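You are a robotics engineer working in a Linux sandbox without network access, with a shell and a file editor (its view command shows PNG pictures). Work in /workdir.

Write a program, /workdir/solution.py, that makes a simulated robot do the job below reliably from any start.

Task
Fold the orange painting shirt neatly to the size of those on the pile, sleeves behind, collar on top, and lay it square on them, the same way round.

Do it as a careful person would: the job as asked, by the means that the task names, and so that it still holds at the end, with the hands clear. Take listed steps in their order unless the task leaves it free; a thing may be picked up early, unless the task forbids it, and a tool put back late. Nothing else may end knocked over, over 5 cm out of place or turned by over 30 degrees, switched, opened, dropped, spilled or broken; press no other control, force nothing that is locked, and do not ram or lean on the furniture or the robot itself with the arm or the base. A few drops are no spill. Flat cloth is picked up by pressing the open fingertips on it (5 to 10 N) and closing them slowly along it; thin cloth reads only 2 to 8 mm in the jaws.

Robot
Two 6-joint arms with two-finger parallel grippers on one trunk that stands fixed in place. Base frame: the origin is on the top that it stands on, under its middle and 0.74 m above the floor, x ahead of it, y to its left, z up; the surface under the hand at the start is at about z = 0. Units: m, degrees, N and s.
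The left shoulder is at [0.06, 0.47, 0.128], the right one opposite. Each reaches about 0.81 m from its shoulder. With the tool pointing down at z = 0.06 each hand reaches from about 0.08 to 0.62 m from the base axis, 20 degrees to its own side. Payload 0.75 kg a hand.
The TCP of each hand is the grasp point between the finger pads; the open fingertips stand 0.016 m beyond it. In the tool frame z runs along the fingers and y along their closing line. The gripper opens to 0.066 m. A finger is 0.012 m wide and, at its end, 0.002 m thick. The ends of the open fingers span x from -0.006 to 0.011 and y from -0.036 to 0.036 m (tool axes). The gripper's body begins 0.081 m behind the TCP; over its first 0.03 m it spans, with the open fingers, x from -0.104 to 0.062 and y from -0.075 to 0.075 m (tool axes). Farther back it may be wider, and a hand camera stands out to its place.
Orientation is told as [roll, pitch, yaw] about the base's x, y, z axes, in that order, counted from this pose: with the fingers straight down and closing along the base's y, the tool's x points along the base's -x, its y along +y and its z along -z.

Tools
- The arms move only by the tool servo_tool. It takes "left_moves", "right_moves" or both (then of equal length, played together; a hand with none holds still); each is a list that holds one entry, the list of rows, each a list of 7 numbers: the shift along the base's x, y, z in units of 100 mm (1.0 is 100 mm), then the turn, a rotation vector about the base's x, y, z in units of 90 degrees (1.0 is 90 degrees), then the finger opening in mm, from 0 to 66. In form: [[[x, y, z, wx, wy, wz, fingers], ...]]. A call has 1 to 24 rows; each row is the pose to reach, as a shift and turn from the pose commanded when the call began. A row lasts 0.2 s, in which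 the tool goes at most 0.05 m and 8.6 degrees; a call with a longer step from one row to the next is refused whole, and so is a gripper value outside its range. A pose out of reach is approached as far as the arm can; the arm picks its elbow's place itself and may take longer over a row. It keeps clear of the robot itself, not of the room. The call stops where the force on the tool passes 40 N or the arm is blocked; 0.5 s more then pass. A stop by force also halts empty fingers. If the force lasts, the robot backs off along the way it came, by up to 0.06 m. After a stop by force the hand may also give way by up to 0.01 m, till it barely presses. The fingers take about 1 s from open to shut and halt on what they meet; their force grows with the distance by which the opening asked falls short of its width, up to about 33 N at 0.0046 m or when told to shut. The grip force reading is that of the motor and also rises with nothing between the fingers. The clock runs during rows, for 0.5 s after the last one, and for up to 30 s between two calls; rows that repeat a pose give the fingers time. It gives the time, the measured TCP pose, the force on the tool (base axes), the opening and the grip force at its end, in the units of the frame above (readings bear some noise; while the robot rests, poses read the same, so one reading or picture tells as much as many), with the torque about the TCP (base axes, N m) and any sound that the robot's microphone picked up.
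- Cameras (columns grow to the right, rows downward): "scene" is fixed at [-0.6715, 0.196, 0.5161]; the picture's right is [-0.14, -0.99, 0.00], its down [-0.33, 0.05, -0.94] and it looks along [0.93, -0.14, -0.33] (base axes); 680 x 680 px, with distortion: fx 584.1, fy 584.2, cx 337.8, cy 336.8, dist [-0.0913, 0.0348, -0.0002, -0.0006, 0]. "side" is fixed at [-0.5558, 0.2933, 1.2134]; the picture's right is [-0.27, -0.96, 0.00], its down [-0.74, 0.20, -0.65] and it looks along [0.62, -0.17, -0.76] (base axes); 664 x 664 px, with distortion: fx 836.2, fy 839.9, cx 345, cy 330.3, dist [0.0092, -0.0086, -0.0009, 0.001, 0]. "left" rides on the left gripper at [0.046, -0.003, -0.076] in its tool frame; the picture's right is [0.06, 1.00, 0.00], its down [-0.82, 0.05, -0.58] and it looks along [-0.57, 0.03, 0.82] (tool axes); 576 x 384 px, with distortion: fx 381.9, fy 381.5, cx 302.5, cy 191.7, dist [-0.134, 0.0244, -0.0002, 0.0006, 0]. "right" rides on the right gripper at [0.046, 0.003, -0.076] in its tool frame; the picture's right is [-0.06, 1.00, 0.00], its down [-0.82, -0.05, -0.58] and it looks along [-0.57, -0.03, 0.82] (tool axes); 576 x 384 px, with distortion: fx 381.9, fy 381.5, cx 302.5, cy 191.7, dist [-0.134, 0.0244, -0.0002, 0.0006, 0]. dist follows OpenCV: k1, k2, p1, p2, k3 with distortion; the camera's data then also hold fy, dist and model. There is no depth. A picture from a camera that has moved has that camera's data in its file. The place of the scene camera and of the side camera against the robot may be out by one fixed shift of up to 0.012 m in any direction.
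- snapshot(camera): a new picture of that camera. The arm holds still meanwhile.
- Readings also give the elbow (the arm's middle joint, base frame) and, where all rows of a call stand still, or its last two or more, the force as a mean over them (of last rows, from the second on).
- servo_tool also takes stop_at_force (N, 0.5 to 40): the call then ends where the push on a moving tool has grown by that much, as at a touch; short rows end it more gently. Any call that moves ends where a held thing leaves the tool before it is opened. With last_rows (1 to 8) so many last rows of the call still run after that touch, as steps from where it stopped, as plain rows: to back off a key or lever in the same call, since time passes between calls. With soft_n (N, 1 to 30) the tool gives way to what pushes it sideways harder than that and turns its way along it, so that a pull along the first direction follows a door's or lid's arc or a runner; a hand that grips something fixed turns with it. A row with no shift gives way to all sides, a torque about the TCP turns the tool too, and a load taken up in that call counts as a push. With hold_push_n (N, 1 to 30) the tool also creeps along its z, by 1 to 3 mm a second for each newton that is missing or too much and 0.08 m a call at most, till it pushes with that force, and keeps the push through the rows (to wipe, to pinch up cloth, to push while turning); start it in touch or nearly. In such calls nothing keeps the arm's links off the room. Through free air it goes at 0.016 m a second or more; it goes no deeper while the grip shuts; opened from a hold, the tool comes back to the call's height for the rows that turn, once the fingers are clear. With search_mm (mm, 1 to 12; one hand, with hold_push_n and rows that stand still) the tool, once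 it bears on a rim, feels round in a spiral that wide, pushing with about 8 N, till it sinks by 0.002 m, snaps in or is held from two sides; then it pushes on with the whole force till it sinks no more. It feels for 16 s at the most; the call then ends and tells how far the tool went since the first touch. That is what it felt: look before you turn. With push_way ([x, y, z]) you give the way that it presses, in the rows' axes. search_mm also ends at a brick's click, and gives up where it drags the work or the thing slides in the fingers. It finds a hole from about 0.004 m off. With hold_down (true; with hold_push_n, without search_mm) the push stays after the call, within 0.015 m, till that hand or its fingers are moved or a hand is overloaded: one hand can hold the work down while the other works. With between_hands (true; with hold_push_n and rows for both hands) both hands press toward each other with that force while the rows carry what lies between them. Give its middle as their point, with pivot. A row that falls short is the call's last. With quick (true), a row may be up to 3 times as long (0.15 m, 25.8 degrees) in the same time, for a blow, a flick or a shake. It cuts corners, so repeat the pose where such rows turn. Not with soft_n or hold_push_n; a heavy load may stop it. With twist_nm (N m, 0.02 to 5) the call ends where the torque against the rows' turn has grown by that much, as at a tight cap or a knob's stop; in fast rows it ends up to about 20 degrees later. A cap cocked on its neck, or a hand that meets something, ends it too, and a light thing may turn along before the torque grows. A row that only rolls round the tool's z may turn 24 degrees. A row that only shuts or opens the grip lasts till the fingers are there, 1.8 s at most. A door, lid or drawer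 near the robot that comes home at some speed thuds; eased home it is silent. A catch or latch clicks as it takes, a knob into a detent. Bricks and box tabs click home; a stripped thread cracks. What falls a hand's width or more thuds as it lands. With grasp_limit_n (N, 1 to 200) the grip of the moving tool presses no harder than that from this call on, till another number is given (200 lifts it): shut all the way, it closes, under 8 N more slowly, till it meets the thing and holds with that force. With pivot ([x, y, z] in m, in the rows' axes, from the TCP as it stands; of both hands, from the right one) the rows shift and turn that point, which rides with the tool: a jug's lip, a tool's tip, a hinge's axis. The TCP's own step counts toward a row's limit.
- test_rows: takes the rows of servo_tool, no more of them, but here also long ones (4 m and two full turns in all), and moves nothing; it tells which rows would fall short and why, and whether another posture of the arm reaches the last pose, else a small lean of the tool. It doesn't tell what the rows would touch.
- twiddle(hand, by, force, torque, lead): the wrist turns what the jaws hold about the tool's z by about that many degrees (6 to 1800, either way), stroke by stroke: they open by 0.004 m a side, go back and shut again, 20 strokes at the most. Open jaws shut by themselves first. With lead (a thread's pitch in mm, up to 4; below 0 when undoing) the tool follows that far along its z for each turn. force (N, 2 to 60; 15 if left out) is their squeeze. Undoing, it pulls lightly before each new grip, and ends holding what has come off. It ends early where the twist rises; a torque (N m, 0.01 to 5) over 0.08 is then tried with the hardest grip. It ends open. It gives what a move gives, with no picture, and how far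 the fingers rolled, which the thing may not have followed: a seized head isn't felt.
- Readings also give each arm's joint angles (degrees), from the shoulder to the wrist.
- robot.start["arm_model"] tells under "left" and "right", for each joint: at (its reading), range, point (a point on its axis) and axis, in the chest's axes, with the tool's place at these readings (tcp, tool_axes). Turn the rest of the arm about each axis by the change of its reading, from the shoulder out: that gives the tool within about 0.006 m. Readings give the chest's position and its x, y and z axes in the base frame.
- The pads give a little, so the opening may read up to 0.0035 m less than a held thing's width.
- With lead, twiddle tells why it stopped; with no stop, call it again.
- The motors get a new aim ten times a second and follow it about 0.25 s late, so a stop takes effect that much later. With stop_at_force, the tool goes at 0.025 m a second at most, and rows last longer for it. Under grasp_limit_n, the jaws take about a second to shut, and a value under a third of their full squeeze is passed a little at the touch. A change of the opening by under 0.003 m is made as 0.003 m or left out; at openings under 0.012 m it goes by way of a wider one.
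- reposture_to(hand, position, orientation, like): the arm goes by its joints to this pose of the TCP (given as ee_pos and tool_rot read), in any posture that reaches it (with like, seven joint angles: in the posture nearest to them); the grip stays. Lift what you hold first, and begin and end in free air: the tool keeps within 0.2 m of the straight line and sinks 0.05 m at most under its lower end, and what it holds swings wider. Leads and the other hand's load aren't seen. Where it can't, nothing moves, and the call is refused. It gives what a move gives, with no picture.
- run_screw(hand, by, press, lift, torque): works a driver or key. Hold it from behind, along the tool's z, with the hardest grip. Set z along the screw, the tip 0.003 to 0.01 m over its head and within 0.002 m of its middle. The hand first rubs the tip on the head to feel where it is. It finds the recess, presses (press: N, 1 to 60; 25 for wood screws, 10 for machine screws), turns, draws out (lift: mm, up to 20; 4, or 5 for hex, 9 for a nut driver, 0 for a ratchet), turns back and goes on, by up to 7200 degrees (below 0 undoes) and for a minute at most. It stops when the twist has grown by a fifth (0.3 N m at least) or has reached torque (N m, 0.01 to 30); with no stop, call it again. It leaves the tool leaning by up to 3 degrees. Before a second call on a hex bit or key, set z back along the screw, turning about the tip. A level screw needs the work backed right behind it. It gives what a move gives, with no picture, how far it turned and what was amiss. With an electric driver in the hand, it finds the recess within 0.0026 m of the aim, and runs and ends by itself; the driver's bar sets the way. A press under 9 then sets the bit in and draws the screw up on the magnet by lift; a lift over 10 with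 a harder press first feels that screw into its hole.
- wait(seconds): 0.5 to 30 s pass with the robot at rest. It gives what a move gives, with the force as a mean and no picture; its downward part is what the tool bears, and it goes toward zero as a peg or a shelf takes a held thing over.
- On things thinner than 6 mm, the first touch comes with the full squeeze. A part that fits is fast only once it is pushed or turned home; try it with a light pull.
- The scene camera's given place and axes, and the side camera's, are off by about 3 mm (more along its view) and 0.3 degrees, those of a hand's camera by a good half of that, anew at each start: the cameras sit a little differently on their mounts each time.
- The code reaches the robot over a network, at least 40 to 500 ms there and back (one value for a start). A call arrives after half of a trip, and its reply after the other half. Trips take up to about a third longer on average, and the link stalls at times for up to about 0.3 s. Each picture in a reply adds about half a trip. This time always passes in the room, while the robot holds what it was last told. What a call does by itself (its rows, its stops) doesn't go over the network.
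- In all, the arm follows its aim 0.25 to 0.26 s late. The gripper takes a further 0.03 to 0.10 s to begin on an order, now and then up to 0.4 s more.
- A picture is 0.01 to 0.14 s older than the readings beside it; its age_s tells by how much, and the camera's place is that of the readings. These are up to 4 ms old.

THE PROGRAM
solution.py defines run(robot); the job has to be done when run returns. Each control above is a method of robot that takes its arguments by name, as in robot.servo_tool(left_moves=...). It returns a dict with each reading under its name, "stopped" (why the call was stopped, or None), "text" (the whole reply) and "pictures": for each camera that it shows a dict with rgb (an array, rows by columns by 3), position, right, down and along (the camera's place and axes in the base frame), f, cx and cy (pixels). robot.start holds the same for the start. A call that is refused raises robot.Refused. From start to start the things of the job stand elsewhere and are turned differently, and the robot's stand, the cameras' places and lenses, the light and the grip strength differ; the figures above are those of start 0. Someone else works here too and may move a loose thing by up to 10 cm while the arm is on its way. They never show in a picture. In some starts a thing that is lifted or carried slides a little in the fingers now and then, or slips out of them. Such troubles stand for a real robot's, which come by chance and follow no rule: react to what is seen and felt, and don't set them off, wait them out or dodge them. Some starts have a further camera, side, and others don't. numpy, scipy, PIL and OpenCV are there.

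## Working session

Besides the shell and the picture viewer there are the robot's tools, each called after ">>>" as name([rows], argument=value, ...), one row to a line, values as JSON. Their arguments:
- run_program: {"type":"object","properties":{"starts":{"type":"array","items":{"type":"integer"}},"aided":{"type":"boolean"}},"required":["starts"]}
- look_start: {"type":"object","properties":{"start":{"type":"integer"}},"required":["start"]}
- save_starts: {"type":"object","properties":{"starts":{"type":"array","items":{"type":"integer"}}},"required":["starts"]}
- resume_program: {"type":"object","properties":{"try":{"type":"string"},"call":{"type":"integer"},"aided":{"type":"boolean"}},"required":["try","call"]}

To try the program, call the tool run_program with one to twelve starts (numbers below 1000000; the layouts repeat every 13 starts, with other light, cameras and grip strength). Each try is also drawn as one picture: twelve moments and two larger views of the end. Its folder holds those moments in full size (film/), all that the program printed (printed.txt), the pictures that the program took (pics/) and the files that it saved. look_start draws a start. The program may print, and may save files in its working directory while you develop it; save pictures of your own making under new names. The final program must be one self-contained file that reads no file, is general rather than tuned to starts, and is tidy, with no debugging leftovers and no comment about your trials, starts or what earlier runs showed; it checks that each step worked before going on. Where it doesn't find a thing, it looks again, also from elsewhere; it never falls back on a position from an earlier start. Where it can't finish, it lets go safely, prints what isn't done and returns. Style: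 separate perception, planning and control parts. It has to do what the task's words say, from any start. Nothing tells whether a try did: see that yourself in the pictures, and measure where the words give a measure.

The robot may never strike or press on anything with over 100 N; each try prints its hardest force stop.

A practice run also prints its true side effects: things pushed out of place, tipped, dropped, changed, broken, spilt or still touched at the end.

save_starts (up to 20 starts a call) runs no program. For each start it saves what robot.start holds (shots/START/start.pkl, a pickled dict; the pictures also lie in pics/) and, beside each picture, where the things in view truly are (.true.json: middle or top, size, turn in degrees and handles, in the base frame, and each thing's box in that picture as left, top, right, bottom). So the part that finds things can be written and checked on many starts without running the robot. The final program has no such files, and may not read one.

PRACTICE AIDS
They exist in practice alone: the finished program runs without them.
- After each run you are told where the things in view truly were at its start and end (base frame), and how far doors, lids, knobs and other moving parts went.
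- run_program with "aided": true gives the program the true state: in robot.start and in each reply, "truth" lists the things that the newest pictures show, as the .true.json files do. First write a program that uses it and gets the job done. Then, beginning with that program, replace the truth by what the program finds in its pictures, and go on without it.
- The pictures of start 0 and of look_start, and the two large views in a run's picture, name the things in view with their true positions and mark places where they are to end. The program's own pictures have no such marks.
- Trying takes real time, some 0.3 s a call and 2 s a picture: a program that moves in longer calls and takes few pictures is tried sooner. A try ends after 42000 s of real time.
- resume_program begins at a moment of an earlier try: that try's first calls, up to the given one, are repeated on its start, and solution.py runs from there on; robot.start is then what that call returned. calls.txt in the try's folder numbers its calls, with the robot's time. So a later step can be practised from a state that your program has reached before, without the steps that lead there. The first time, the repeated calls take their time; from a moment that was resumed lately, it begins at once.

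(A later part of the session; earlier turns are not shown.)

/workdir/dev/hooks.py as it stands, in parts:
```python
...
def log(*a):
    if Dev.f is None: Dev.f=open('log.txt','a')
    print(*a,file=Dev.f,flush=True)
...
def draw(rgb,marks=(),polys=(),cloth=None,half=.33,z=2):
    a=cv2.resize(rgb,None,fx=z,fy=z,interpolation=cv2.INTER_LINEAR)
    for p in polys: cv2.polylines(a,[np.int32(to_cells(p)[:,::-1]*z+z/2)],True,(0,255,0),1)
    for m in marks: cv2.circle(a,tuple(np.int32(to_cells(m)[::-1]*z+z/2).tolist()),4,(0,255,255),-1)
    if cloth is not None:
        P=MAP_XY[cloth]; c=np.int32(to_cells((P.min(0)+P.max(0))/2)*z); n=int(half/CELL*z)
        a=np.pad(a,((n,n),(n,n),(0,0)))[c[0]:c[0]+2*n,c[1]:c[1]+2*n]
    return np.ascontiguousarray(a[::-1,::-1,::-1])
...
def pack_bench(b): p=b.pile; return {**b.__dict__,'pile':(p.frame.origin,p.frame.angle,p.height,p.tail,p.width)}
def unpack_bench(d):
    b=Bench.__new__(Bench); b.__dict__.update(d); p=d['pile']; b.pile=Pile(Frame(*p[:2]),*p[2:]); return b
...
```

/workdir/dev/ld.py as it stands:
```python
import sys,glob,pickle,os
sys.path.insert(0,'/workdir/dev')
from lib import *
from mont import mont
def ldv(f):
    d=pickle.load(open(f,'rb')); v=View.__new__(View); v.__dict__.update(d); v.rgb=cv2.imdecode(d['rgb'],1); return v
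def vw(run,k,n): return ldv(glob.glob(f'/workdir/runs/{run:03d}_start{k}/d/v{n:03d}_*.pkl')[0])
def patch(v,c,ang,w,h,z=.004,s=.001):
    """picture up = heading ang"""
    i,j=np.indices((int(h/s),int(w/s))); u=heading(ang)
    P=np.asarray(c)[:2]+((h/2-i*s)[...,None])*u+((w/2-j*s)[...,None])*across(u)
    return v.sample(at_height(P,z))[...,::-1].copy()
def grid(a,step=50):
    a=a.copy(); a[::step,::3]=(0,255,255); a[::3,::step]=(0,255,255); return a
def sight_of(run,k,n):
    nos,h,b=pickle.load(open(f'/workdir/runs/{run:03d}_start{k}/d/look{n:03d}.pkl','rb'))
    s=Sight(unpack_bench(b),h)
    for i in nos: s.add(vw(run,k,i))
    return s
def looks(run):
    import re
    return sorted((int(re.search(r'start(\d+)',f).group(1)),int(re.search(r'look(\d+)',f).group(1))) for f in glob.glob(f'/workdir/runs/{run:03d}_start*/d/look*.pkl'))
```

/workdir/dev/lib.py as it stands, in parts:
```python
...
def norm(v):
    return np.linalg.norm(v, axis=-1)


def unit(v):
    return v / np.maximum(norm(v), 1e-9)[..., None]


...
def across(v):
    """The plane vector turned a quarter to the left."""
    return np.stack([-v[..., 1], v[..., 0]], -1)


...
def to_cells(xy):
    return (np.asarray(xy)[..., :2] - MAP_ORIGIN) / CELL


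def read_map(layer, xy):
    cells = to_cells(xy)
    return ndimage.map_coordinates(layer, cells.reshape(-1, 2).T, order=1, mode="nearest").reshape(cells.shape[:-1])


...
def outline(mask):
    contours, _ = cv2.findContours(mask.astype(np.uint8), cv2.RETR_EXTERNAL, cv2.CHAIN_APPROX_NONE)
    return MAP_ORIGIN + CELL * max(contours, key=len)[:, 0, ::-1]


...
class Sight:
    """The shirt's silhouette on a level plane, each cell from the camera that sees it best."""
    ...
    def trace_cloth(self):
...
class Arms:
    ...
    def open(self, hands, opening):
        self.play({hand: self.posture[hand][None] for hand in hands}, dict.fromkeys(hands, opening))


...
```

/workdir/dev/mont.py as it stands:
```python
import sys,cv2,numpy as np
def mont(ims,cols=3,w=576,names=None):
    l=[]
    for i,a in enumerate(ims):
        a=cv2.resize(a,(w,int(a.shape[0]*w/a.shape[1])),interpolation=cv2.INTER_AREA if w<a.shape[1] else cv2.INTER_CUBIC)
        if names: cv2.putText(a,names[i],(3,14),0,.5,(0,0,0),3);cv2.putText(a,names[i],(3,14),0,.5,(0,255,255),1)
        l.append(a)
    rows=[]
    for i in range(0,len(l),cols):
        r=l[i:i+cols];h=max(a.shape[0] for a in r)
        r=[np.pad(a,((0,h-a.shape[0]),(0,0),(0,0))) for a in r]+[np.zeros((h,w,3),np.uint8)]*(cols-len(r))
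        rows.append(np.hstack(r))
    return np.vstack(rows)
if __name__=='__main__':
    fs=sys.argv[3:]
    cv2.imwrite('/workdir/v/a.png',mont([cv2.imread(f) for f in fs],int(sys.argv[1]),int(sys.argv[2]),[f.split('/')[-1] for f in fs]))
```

```bash
cd /workdir && grep -E '^#(7[0-9]|8[0-3]) t' runs/007_start3/log.txt | cut -c1-150; sed -n '78,81p' runs/007_start3/calls.txt | cut -c1-250; cat > /tmp/b.py <<'E'
import re,glob,numpy as np
R=[]
for f in sorted(glob.glob('/workdir/runs/007_start*/log.txt')):
    k=int(re.search(r'start(\d+)',f).group(1)); last=0;lc=None
    for l in open(f):
        m=re.match(r'#(\d+) t=([\d.]+) r=(\d+) (\w) n=(\d+)(q?) tip \[(.*?)\] err \[(.*?)\] q \[(.*?)\]',l)
        if not m: continue
        c=int(m[1]);t=float(m[2])
        if c!=lc: dt=t-last; last=t; lc=c
        R.append((k,c,dt,m[4],int(m[5]),m[6],np.array(m[7].split(),float),np.array(m[8].split(),float),np.array(m[9].split(),int),'stopped' in l))
for k in sorted({r[0] for r in R}):
    print(k,'pinch dt',[round(r[2],1) for r in {r[1]:r for r in R if r[0]==k and r[4]==8 and not r[5]}.values()])
prev={}
for r in R:
    e=np.linalg.norm(r[7]); p=prev.get((r[0],r[3]),0)
    if e>9 and e>p+4: print(r[0],r[1],r[3],r[4],r[5],r[6],r[7],r[8],round(p,1))
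    prev[(r[0],r[3])]=e
E
python3 /tmp/b.py; grep -h VAR runs/007_start{7,9}/log.txt | tr '\n' ' '
```

```text
#70 t=164.0 r=2022 l n=13q tip [0.304 0.533 0.075] err [-0.3  0.6 -0.1] q [-15 -13 132   0  62  42] F [0.1, -1.1, 1.7] w 36.1 0.0  
#70 t=164.0 r=2022 r n=13q tip [0.072 0.182 0.075] err [-3.9  1.2  6.6] q [ 94  55  31 -15  74  39] F [0.6, -8.7, -0.5] w 35.7 0.2  
#71 t=165.5 r=2037 l n=8 tip [0.304 0.533 0.012] err [ 1.5  1.7 -9.3] q [-15  -5 138   0  47  42] F [-3.4, -1.1, 24.2] w 36.3 1.3  ["right hand out of
#71 t=165.5 r=2037 r n=8 tip [0.072 0.182 0.012] err [-2.2  1.8 -8.2] q [ 93  57  39 -15  66  41] F [-0.1, 0.9, 1.7] w 35.7 0.1  ["right hand out of r
#72 t=169.5 r=2114 l n=16 tip [0.338 0.286 0.212] err [ -6.5  -1.6 -19.5] q [ 33  -5  96   0  89 108] F [-2.6, 1.7, -1.5] w 4.4 5.6  
#72 t=169.5 r=2114 r n=16 tip [ 0.229 -0.12   0.212] err [ -0.6  -1.9 -17.4] q [ 64   6  82   0  92 -11] F [1.0, 1.4, 1.4] w 2.1 30.1  
#73 t=173.8 r=2212 l n=16 tip [0.574 0.223 0.087] err [ -6.3  -1.4 -24.6] q [ 36  48  43 -30  90  92] F [-0.3, -0.8, -1.0] w 30.4 0.1  
#73 t=173.8 r=2212 r n=16 tip [ 0.466 -0.183  0.087] err [ -1.3  -3.9 -26.5] q [ 35  30  70   0  80 -40] F [-0.2, -0.4, -2.5] w 30.1 0.0  
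#74 t=176.4 r=2217 l n=8q tip [0.205 0.4   0.344] err [ -5.2  -2.8 -18.3] q [ 25 -42 100   0 105  92] F [0.6, 0.1, 2.3] w 66.0 0.1  
#74 t=176.4 r=2217 r n=8q tip [ 0.335 -0.286  0.455] err [ -0.1  -2.  -21.2] q [  55   -1   47  -39  117 -131] F [1.0, -0.3, -1.0] w 66.0 0.1  
#76 t=179.6 r=2224 l n=6q tip [0.34  0.096 0.464] err [ -4.6  -1.7 -20.7] q [ 42   0  56  26  76 143] F [-1.9, 2.0, -2.9] w 66.0 0.0  
#76 t=179.6 r=2224 r n=6q tip [ 0.208 -0.403  0.343] err [ -0.4  -1.9 -19.2] q [  25  -42  100    0  105 -131] F [1.2, 0.4, 3.1] w 66.0 0.1  
#78 t=185.7 r=2237 l n=8q tip [0.574 0.23  0.075] err [ -4.8   1.5 -15.2] q [ 37  49  45 -35  90  97] F [-5.0, 4.7, -0.6] w 40.0 0.0  
#79 t=189.0 r=2290 l n=8 tip [0.574 0.23  0.012] err [ -2.7  -2.3 -11.3] q [ 37  52  51 -33  82 101] F [3.1, -1.2, 4.5] w 3.0 30.0  
#80 t=194.0 r=2391 l n=21 tip [0.374 0.128 0.412] err [ -5.   -1.1 -22.7] q [51 12 40 -8 97 11] F [3.6, -3.4, 3.7] w 2.8 30.3  
#81 t=198.9 r=2476 l n=20 tip [0.154 0.098 0.42 ] err [ -5.4  -2.2 -21.6] q [ 80   1  49  -8 106  14] F [0.8, -3.6, 3.1] w 2.8 29.4  
#82 t=203.0 r=2559 l n=20 tip [0.286 0.474 0.   ] err [0. 0. 0.] q [  0  -8 144  -1  44 -60] F [-3.5, 0.0, 9.4] w 2.8 29.9 stopped in row 17 (left han
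#83 t=203.9 r=2582 r n=1 tip [ 0.208 -0.403  0.343] err [ -0.6  -1.8 -21. ] q [  25  -42  100    0  105 -131] F [-0.5, -0.1, -0.3] w 66.0 0.0  ['stops
78 185.7 s servo_tool
79 189.0 s servo_tool
80 194.0 s servo_tool
81 198.9 s servo_tool
0 pinch dt [8.3, 8.5, 8.3, 8.2, 8.4, 3.2, 7.9, 3.0, 3.4, 8.3, 7.6, 8.1]
1 pinch dt [8.2, 8.6, 3.5, 8.5, 3.6, 8.5, 8.6, 8.3, 3.4, 8.3, 3.5]
2 pinch dt [8.5, 8.7, 7.6, 12.8, 8.5, 8.6, 8.7, 3.4, 8.9]
3 pinch dt [8.5, 8.8, 8.5, 1.5, 3.3, 8.1, 3.6, 3.5, 4.0]
4 pinch dt [3.5, 3.2, 2.4, 8.5, 2.5, 8.5, 2.9, 8.5, 2.8, 7.8, 7.7, 3.7]
5 pinch dt [3.2, 2.8, 3.8, 8.5, 8.1, 2.3, 3.2, 3.6, 8.4, 3.9, 8.3, 1.8]
6 pinch dt [8.7, 8.7, 4.2, 8.4, 7.9, 8.4, 8.5, 8.0, 13.3]
7 pinch dt [8.8, 9.0, 8.7, 8.5, 3.6, 13.3, 3.6, 8.9, 12.8]
9 pinch dt [8.2, 8.2, 7.4, 1.7, 8.0, 7.5, 8.2, 8.0, 8.2, 8.1]
10 pinch dt [2.9, 2.3, 2.0, 8.2, 8.3, 3.3, 8.2, 2.3, 7.7, 8.2, 2.1]
11 pinch dt [4.0, 4.4, 8.0, 7.6, 8.7, 3.6, 9.1, 8.5, 4.5, 8.6, 8.6]
12 pinch dt [8.3, 2.3, 7.9, 2.9, 8.2, 3.4, 8.5, 3.6, 7.9, 7.6, 2.9]
0 128 r 8  [0.238 0.197 0.012] [ 1.2 -2.4 -8.6] [ 80  57  42 -21  52  38] 4.8
10 123 r 4  [0.155 0.163 0.13 ] [ 1.2 -1.3 -9.6] [83 48 34 -5 76 13] 1.8
10 182 l 8  [0.591 0.203 0.012] [-3.7 -0.8 -8.4] [ 39  45  68 -44  59  89] 3.0
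10 193 r 5  [0.062 0.177 0.13 ] [  1.   -1.4 -11.1] [ 93  51  27 -10  79  23] 1.3
11 53 l 4  [ 0.137 -0.18   0.13 ] [ -0.1   1.3 -12.9] [86 46 37 -8 69 17] 0.2
11 65 l 16  [ 0.416 -0.013  0.087] [-0.4  2.  -9.4] [ 48  55  26  17  93 -71] 4.6
11 82 l 14  [0.42  0.106 0.087] [-1.5  0.9 -9.9] [ 45  34  64   0  82 -45] 5.5
11 118 l 14  [0.42  0.099 0.087] [-2.3  1.2 -9.3] [ 46  35  62   0  83 -44] 4.1
12 53 l 4  [ 0.127 -0.21   0.13 ] [ 1.6  0.1 -9.6] [ 87  50  33 -11  64  19] 0.5
12 63 l 16  [0.37  0.029 0.087] [  1.1  -0.1 -10.1] [ 55  41  52   0  87 -57] 5.2
12 117 l 16  [0.381 0.056 0.087] [-1.5  3.5 -8.8] [ 52  37  59   0  84 -60] 4.4
12 135 l 14  [0.38  0.142 0.087] [ -0.8   3.6 -11. ] [ 46  23  83   0  75 -44] 4.3
2 71 l 16  [0.42  0.034 0.087] [ 3.1  5.9 -9.3] [ 51  50  35   0  95 -69] 6.4
3 71 l 8  [0.304 0.533 0.012] [ 1.5  1.7 -9.3] [-15  -5 138   0  47  42] 0.7
3 72 l 16  [0.338 0.286 0.212] [ -6.5  -1.6 -19.5] [ 33  -5  96   0  89 108] 9.6
3 72 r 16  [ 0.229 -0.12   0.212] [ -0.6  -1.9 -17.4] [ 64   6  82   0  92 -11] 8.7
3 73 l 16  [0.574 0.223 0.087] [ -6.3  -1.4 -24.6] [ 36  48  43 -30  90  92] 20.6
3 73 r 16  [ 0.466 -0.183  0.087] [ -1.3  -3.9 -26.5] [ 35  30  70   0  80 -40] 17.5
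3 80 l 21  [0.374 0.128 0.412] [ -5.   -1.1 -22.7] [51 12 40 -8 97 11] 11.8
3 94 r 15  [ 0.17  -0.118  0.23 ] [  0.9  -1.1 -20.7] [ 73   2  84   0  94 -10] 11.3
3 118 r 15  [ 0.214 -0.078  0.195] [  1.4  -2.4 -22.2] [69  9 82  0 84  1] 10.2
5 53 l 4  [ 0.145 -0.205  0.13 ] [ -0.4   1.4 -10. ] [ 86  48  36 -10  62  17] 1.0
5 65 l 16  [0.349 0.028 0.087] [-1.8 -0.3 -9.1] [ 57  38  57   0  85 -56] 5.1
5 83 l 16  [0.356 0.07  0.087] [-0.6  1.5 -9.8] [ 54  30  70   0  80 -51] 5.4
5 116 l 16  [0.349 0.063 0.087] [-0.2  0.2 -9.2] [ 55  31  69   0  80 -50] 4.9
6 90 l 16  [0.421 0.035 0.087] [-0.2  0.3 -9.2] [ 51  50  36   0  95 -69] 2.9
7 51 r 13 q [0.139 0.181 0.075] [0.8 2.1 9.7] [ 86  52  36 -10  69  24] 1.2
9 71 r 4  [0.191 0.09  0.13 ] [ 3.3 -2.9 -8.4] [77 43 39  0 89 -3] 2.5
9 98 r 14  [ 0.453 -0.205  0.087] [ 1.5 -3.1 -9.4] [ 34  26  78   0  77 -48] 4.1
9 109 r 18  [ 0.475 -0.089  0.405] [  4.7  -0.5 -10.4] [ 30  27  27  35  85 -36] 7.2
9 140 l 3 q [0.34  0.026 0.464] [-1.   6.9  6.2] [ 50  13  38  18  78 151] 4.1
VAR bite 0.03 VAR slant 0.2 VAR iron 0.03 VAR sweep 0.08 VAR half x38 VAR tr ('fold', 'foldx') VAR bite 0.03 VAR slant 0 VAR iron 0 VAR sweep 0.04 VAR half x40 VAR tr ('side', 'fold') 
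```

```bash
cd /workdir && cat src/00_geometry.py
```

```text
"""Spread out a crumpled T-shirt, fold it like those on the pile and lay it on them."""
import copy
import itertools

import cv2
import numpy as np
from scipy import ndimage
from scipy.optimize import least_squares
from scipy.spatial import cKDTree
from scipy.spatial.transform import Rotation

# ======================================================================================
# Geometry: the arms and the cameras (metres and radians, base frame)
# ======================================================================================

HANDS = ("left", "right")
OTHER = {"left": "right", "right": "left"}
SIDE = {"left": 1.0, "right": -1.0}
SHOULDER = {hand: np.array([0.06, 0.47 * SIDE[hand], 0.1279]) for hand in HANDS}
UPPER_ARM, FOREARM, TOOL_LENGTH = 0.30594, 0.3, 0.1998
ELBOW_CRANK = np.radians(11.31)
# The wrist is kept bent one way, so that no path crosses its singular, straight posture.
JOINT_MIN = np.radians([-60, -98, 22, -160, 12, -167])
JOINT_MAX = np.radians([150, 67, 168, 160, 121, 167])
TOOL_DOWN = np.diag([-1.0, 1.0, -1.0])
FINGERTIP = 0.016
MAST_FOOT, ARM_FOOT = 0.052, 0.108
# Balls (x, y, z, radius in the tool frame) that cover the gripper.
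GRIPPER_BALLS = np.array([
    [0, 0, -0.01, 0.015], [0, 0, -0.05, 0.03], [0, 0.055, -0.097, 0.028], [0, -0.055, -0.097, 0.028],
    [-0.078, 0, -0.11, 0.038], [0.044, 0, -0.088, 0.022], [0, 0, -0.14, 0.042], [0, 0, -0.2, 0.042]])
BALL_RADII = np.r_[GRIPPER_BALLS[:, 3], 0.035, 0.035, 0.035, 0.05]
UP = np.array([0.0, 0.0, 1.0])


class Trouble(Exception):
    """A step could not be done."""


def norm(v):
    return np.linalg.norm(v, axis=-1)


def unit(v):
    return v / np.maximum(norm(v), 1e-9)[..., None]


def heading(angle):
    return np.stack([np.cos(angle), np.sin(angle)], -1)


def bearing(v):
    return np.arctan2(v[..., 1], v[..., 0])


def across(v):
    """The plane vector turned a quarter to the left."""
    return np.stack([-v[..., 1], v[..., 0]], -1)


def wrap(angle, period=2 * np.pi):
    return (angle + period / 2) % period - period / 2


def at_height(xy, z):
    x, y, z = np.broadcast_arrays(np.asarray(xy)[..., 0], np.asarray(xy)[..., 1], z)
    return np.stack([x, y, z], -1).astype(float)


class Frame:
    """A place and a heading on the table, or an array of such."""

    def __init__(self, origin, angle):
        self.origin, self.angle = np.asarray(origin, float), np.asarray(angle, float)
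        self.ahead = heading(self.angle)

    def to_table(self, local):
        local = np.asarray(local, float)
        return self.origin + local[..., :1] * self.ahead + local[..., 1:] * across(self.ahead)

    def to_local(self, xy):
        x, y = np.moveaxis(xy - self.origin, -1, 0)
        cos, sin = np.moveaxis(self.ahead, -1, 0)
        return np.stack([x * cos + y * sin, y * cos - x * sin], -1)

    def beyond(self, xy):
        """How far points lie ahead of the line that runs across the heading."""
        return self.to_local(xy)[..., 0]

    def mirror(self, xy):
        return xy - 2 * self.beyond(xy)[..., None] * self.ahead


def turn(axis, angle):
    """Rotation matrices about a coordinate axis (0, 1 or 2)."""
    angle = np.asarray(angle, float)
    i, j = (axis + 1) % 3, (axis + 2) % 3
    matrix = np.zeros(angle.shape + (3, 3))
    matrix[..., axis, axis] = 1
    matrix[..., i, i] = matrix[..., j, j] = np.cos(angle)
    matrix[..., j, i] = np.sin(angle)
    matrix[..., i, j] = -np.sin(angle)
    return matrix


def turn_between(start, end):
    return Rotation.from_matrix(end @ np.swapaxes(start, -1, -2)).as_rotvec()


def arm_chain(hand, q):
    """Elbow, TCP and tool axes at the joint angles q."""
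    sense = -SIDE[hand]
    swing = turn(2, sense * q[..., 0])
    elbow = SHOULDER[hand] + UPPER_ARM * (swing @ turn(1, q[..., 1] + ELBOW_CRANK))[..., 2]
    forearm = swing @ turn(1, q[..., 1] + q[..., 2])
    axes = forearm @ turn(2, sense * q[..., 3]) @ turn(1, q[..., 4]) @ turn(2, sense * q[..., 5])
    return elbow, elbow + FOREARM * forearm[..., 2] + TOOL_LENGTH * axes[..., 2], axes


def tool_pose(hand, q):
    return arm_chain(hand, q)[1:]


def joints_for(hand, tcp, axes):
    """Joint angles for tool poses, and whether the arm can take them."""
    sense = -SIDE[hand]
    wrist = tcp - TOOL_LENGTH * axes[..., 2] - SHOULDER[hand]
    span = np.maximum(norm(wrist), 1e-3)
    bend = np.arccos(np.clip((span ** 2 - UPPER_ARM ** 2 - FOREARM ** 2) / (2 * UPPER_ARM * FOREARM), -1, 1))
    rise = np.arccos(np.clip((span ** 2 + UPPER_ARM ** 2 - FOREARM ** 2) / (2 * UPPER_ARM * span), -1, 1))
    upper = np.arctan2(norm(wrist[..., :2]), wrist[..., 2]) - rise
    swing = bearing(wrist)
    rest = np.swapaxes(turn(2, swing) @ turn(1, upper + bend), -1, -2) @ axes
    q = np.stack([sense * swing, upper - ELBOW_CRANK, bend + ELBOW_CRANK,
                  sense * np.arctan2(rest[..., 1, 2], rest[..., 0, 2]),
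                  np.arccos(np.clip(rest[..., 2, 2], -1, 1)),
                  sense * np.arctan2(rest[..., 2, 1], -rest[..., 2, 0])], -1)
    return q, np.all((q > JOINT_MIN) & (q < JOINT_MAX), -1)


def tool_axes(yaw, lean):
    """Fingers that close level, across the heading yaw, and point down, tilted toward it by lean."""
    return turn(2, yaw) @ turn(1, np.pi - np.asarray(lean))


def arm_balls(hand, q):
    """Centres of the balls that cover the gripper and the forearm."""
    elbow, tcp, axes = arm_chain(hand, q)
    gripper = tcp[..., None, :] + GRIPPER_BALLS[:, :3] @ np.swapaxes(axes, -1, -2)
    wrist = gripper[..., -1:, :]
    forearm = wrist + (elbow[..., None, :] - wrist) * np.array([0.22, 0.45, 0.7, 1.0])[:, None]
    return np.concatenate([gripper, forearm], -2)


def gap_between_arms(left_q, right_q):
    left, right = arm_balls("left", left_q), arm_balls("right", right_q)
    gaps = norm(left[..., :, None, :] - right[..., None, :, :]) - BALL_RADII[:, None] - BALL_RADII
    return gaps.min((-1, -2))


class View:
    """A picture with the place and the lens of its camera."""

    def __init__(self, picture):
        self.rgb = np.ascontiguousarray(picture["rgb"], np.uint8)
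        self.position = np.asarray(picture["position"], float)
        self.axes = np.column_stack([picture["right"], picture["down"], picture["along"]])
        self.focal = np.array([picture["f"], picture.get("fy", picture["f"])])
        self.centre = np.array([picture["cx"], picture["cy"]])
        self.distortion = np.asarray(picture.get("dist", np.zeros(5)), float)
        self.hand = self.joints = self.mount = None

    def ride_on(self, hand, joints):
        """Tie the camera to a hand whose joints read so."""
        tcp, axes = tool_pose(hand, joints)
        self.hand, self.joints = hand, joints
        self.mount = axes.T @ (self.position - tcp), axes.T @ self.axes

    def correct(self, errors):
        """Move the camera to where it is with these errors of six joints and of its mount's turn."""
        tcp, axes = tool_pose(self.hand, self.joints + errors[:6])
        self.position = tcp + axes @ self.mount[0]
        self.axes = axes @ cv2.Rodrigues(errors[6:9].copy())[0] @ self.mount[1]

    def project(self, points):
        local = (points - self.position) @ self.axes
        depth = np.maximum(local[..., 2], 1e-3)
        x, y = local[..., 0] / depth, local[..., 1] / depth
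        k1, k2, p1, p2, k3 = self.distortion
        r2 = x * x + y * y
        gain = 1 + r2 * (k1 + r2 * (k2 + r2 * k3))
        bent = np.stack([x * gain + 2 * p1 * x * y + p2 * (r2 + 2 * x * x),
                         y * gain + 2 * p2 * x * y + p1 * (r2 + 2 * y * y)], -1)
        return np.where((r2 < 1.6)[..., None], bent * self.focal + self.centre, -1e4)

    def sample(self, points, image=None):
        """The picture (or an image of its size) at a grid of points; black where they are out of view."""
        pixels = self.project(points).astype(np.float32)
        return cv2.remap(self.rgb if image is None else image, pixels, None, cv2.INTER_LINEAR)
```

```bash
cd /workdir && grep -hE '^#' runs/007_start*/log.txt | grep -oE '\[["'"'"'].*' | sed -E 's/[0-9.]+/N/g' | sort | uniq -c | cut -c1-420; grep -E '^#.*out of reach' runs/007_start*/log.txt | cut -c10-420
```

```text
      2 ["left hand out of reach, approached as far as the arm can: row N (row N: the arm would meet the robot's body; short by N m and N degrees)"]
      2 ["right hand out of reach, approached as far as the arm can: row N (row N: the arm would meet the robot's body; short by N m and N degrees)"]
      9 ['stopped in row N (left hand): the held thing left the tool; the commanded pose is now the measured one']
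      8 ['stopped in row N (right hand): the held thing left the tool; the commanded pose is now the measured one']
      7 ['stops so far: N, the hardest at N N', 'stopped in row N (left hand): the force on the tool passed its limit at N N (the readings are from after the stop); the commanded pose is now the measured one']
      3 ['stops so far: N, the hardest at N N', 'stopped in row N (left hand): the held thing left the tool; the commanded pose is now the measured one']
      3 ['stops so far: N, the hardest at N N', 'stopped in row N (right hand): the force on the tool passed its limit at N N (the readings are from after the stop); the commanded pose is now the measured one']
    286 ['stops so far: N, the hardest at N N']
start2/log.txt:#14 t=19.1 r=47 l n=12q tip [0.145 0.336 0.2  ] err [ 2.9  5.8 -0.9] q [-51 -57 157  54 120  12] F [0.4, 1.0, 0.9] w 66.0 0.1  ["left hand out of reach, approached as far as the arm can: row 11 (row 11: the arm would meet the robot's body; short by 0.007 m and 7.0 degrees)"]
start2/log.txt:#14 t=19.1 r=47 r n=12q tip [ 0.183 -0.099  0.484] err [0.5 0.  0.2] q [ 94  13  28 -49 113 -85] F [0.5, -3.8, -5.0] w 66.0 0.0  ["left hand out of reach, approached as far as the arm can: row 11 (row 11: the arm would meet the robot's body; short by 0.007 m and 7.0 degrees)"]
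start3/log.txt:#71 t=165.5 r=2037 l n=8 tip [0.304 0.533 0.012] err [ 1.5  1.7 -9.3] q [-15  -5 138   0  47  42] F [-3.4, -1.1, 24.2] w 36.3 1.3  ["right hand out of reach, approached as far as the arm can: row 3 (row 3: the arm would meet the robot's body; short by 0.005 m and 0.0 degrees)"]
start3/log.txt:#71 t=165.5 r=2037 r n=8 tip [0.072 0.182 0.012] err [-2.2  1.8 -8.2] q [ 93  57  39 -15  66  41] F [-0.1, 0.9, 1.7] w 35.7 0.1  ["right hand out of reach, approached as far as the arm can: row 3 (row 3: the arm would meet the robot's body; short by 0.005 m and 0.0 degrees)"]
```

```bash
cd /workdir && grep -E '^#(4[5-9]|5[0-9]|6[0-8]) t' runs/007_start11/log.txt | cut -c1-135 | grep ' l n='; grep -E '^#(1[2-9]) t' runs/007_start2/log.txt | cut -c1-125 | grep ' l n=';  grep -E '^#(12[2-9]|13[0-3]) t' runs/007_start10/log.txt | cut -c1-125 | grep ' r n='
```

```text
#46 t=89.0 r=573 l n=5q tip [0.177 0.193 0.455] err [-1.8  0.2 -0.1] q [ 48 -14  62  28 107 139] F [-0.3, 1.1, -4.7] w 65.9 0.0  
#48 t=93.5 r=589 l n=12q tip [0.207 0.4   0.342] err [-0.7 -0.2 -0.5] q [ 25 -42 100   0 105 139] F [0.5, -0.9, 1.9] w 65.9 0.1  
#50 t=102.5 r=612 l n=13q tip [ 0.142 -0.175  0.075] err [-5.8  0.1  3.2] q [85 50 39 -8 68 19] F [0.2, 7.4, -0.6] w 35.9 0.1  
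#51 t=106.9 r=699 l n=8 tip [ 0.137 -0.18   0.006] err [0. 0. 0.] q [85 56 41 -7 62 20] F [-0.3, 6.1, -0.4] w 14.4 0.0 stopped in row 6
#52 t=108.2 r=727 l n=1 tip [ 0.137 -0.18   0.006] err [-0.2 -0.1  0. ] q [85 56 41 -7 62 20] F [0.2, -0.2, 0.4] w 30.3 0.1  
#53 t=109.9 r=817 l n=4 tip [ 0.137 -0.18   0.13 ] err [ -0.1   1.3 -12.9] q [86 46 37 -8 69 17] F [-0.4, -0.7, -1.8] w 30.3 0.0  
#56 t=120.7 r=1010 l n=9q tip [0.172 0.195 0.455] err [ 0.3 -2.3 -4. ] q [ 43  -8  56  39 117 123] F [2.2, -2.4, 3.8] w 65.9 0.1  
#58 t=123.9 r=1019 l n=5q tip [0.206 0.4   0.343] err [-2.2 -0.5 -3.9] q [ 25 -42 100   0 105 123] F [0.7, -1.0, 2.3] w 65.9 0.0  
#62 t=133.4 r=1046 l n=12q tip [ 0.14  -0.175  0.075] err [-4.4  2.8  1.5] q [85 50 39 -8 69 20] F [-0.2, 6.2, -1.1] w 35.9 0.1  
#63 t=141.4 r=1269 l n=8 tip [ 0.14  -0.175  0.012] err [-4.3 -1.6  2.1] q [85 56 39 -7 66 20] F [-0.3, 6.3, -1.3] w 4.4 4.6  
#64 t=145.7 r=1374 l n=17 tip [0.174 0.127 0.255] err [-2.   0.8 -4.1] q [ 70  -1  83   4  95 -50] F [0.7, -1.1, 0.6] w 4.1 4.6  
#65 t=150.2 r=1477 l n=16 tip [ 0.416 -0.013  0.087] err [-0.4  2.  -9.4] q [ 48  55  26  17  93 -71] F [-0.9, 0.8, -0.6] w 30.3 0.1  
#66 t=153.0 r=1487 l n=8q tip [0.196 0.205 0.455] err [ 0.1 -0.1 -3. ] q [  86  -11   59  -34  112 -137] F [0.9, -2.1, 3.3] w 65.9 0.0 
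#68 t=157.1 r=1497 l n=10q tip [0.208 0.402 0.343] err [-2.1 -0.7 -3.6] q [  25  -42  100    0  105 -137] F [1.2, -0.6, 2.4] w 65.9 0.0
#14 t=19.1 r=47 l n=12q tip [0.145 0.336 0.2  ] err [ 2.9  5.8 -0.9] q [-51 -57 157  54 120  12] F [0.4, 1.0, 0.9] w 66.0 0.1
#17 t=23.0 r=56 l n=10q tip [0.166 0.26  0.141] err [ 5.2  5.2 -1.1] q [ 89  -1 118 -30  98  26] F [-0.3, 3.0, 0.3] w 66.0 0.
#122 t=162.9 r=1066 r n=1 tip [0.155 0.163 0.002] err [ 1.8 -0.3  0.1] q [82 58 37 -3 69 12] F [-0.1, 4.0, 4.5] w 30.0 0.2  [
#123 t=164.9 r=1126 r n=4 tip [0.155 0.163 0.13 ] err [ 1.2 -1.3 -9.6] q [83 48 34 -5 76 13] F [0.8, -0.6, -1.2] w 30.2 0.1  
#126 t=170.0 r=1185 r n=10q tip [ 0.176 -0.264  0.455] err [-0.9 -1.  -2.6] q [ 31 -22  69  36 114 128] F [0.9, 0.6, 3.5] w 6
#128 t=172.4 r=1193 r n=4q tip [ 0.207 -0.4    0.343] err [-0.4 -0.7 -1.7] q [ 25 -42 100   0 105 128] F [0.8, 0.8, 2.7] w 65
#130 t=180.5 r=1215 r n=12q tip [0.163 0.165 0.075] err [-3.7 -1.1  2.4] q [83 52 34 -6 74 16] F [-1.3, -7.4, -0.5] w 35.9 0.
#131 t=188.7 r=1401 r n=8 tip [0.163 0.165 0.012] err [-2.5 -0.7 -3.6] q [83 53 45 -6 63 17] F [-1.7, -2.1, -2.2] w 1.7 33.3 
#132 t=192.3 r=1481 r n=15 tip [ 0.211 -0.083  0.195] err [ 0.2 -1.4 -4.3] q [69  8 84  0 84  1] F [1.4, 5.0, 1.5] w 1.7 32.9
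#133 t=196.3 r=1561 r n=15 tip [ 0.429 -0.173  0.087] err [-1.  -0.7 -7.4] q [ 38  22  83   3  70 -30] F [0.8, 0.4, -2.1] w 2
```

```bash
cd /workdir && cat >> dev/ld.py <<'E'
def cached(run):
    """(k,n,sight,truth) for all looks"""
    import zlib
    out=[]; os.makedirs('/tmp/c',exist_ok=True)
    for k,n in looks(run):
        f=f'/tmp/c/{run}_{k}_{n}.z'
        if not os.path.exists(f):
            s=sight_of(run,k,n); t=next((t for t in s.views[-1].truth or [] if 'painting' in t['name']),None)
            open(f,'wb').write(zlib.compress(pickle.dumps((s.rgb,s.quality.astype(np.float16),s.height,pack_bench(s.bench),t)),1))
        rgb,q,h,b,t=pickle.loads(zlib.decompress(open(f,'rb').read()))
        s=Sight(unpack_bench(b),h); s.rgb=rgb; s.quality=q.astype(float); s.trace_cloth()
        yield k,n,s,t
E
cat > /tmp/a.py <<'E'
from ld import *
def stitch(s):
    rim=outline(s.cloth); rim=ndimage.gaussian_filter1d(rim,2,axis=0,mode='wrap')
    tang=unit(ndimage.gaussian_filter1d(rim,3,axis=0,order=1,mode='wrap')); inward=across(tang)
    if read_map(s.cloth.astype(float),rim+.01*inward).mean()<.5: inward=-inward
    shade=np.log(s.rgb[...,0].astype(np.float32)+5)
    d=np.arange(.005,.0225,.001)
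    p=read_map(shade,rim[:,None]+d[:,None]*inward[:,None])
    p=ndimage.gaussian_filter1d(p,3,axis=0,mode='wrap')
    r=(np.minimum(p[:,:-8],p[:,8:])-p[:,4:-4])
    return rim,r.max(1),d[4:-4][r.argmax(1)]
ims=[];nm=[]
for k,n,s,t in cached(7):
    if (k,n) not in [(0,64),(0,97),(0,126),(1,115),(2,77),(2,97),(2,67),(3,115),(3,125),(5,69),(5,87),(6,78),(7,82),(7,124),(9,85),(9,117),(10,163),(11,88),(11,124),(12,85),(12,103),(4,50),(0,42),(9,143)]: continue
    rim,r,d=stitch(s)
    rgb=s.rgb.copy()
    for p,x in zip(rim,r):
        if x>.035: cv2.circle(rgb,tuple(np.int32(to_cells(p)[::-1]+.5).tolist()),1,(0,255,0) if x>.06 else (0,0,255),-1)
    ims.append(draw(rgb,cloth=s.cloth,half=.28)); nm.append(f'{k}:{n} {np.median(d[r>.06])*1e3:.0f} {np.percentile(r,90):.2f}')
cv2.imwrite('/workdir/v/a.png',mont(ims,6,320,nm))
E
time dev/py /tmp/a.py
```

```text
real	0m45.217s
user	0m40.511s
sys	0m5.525s
```

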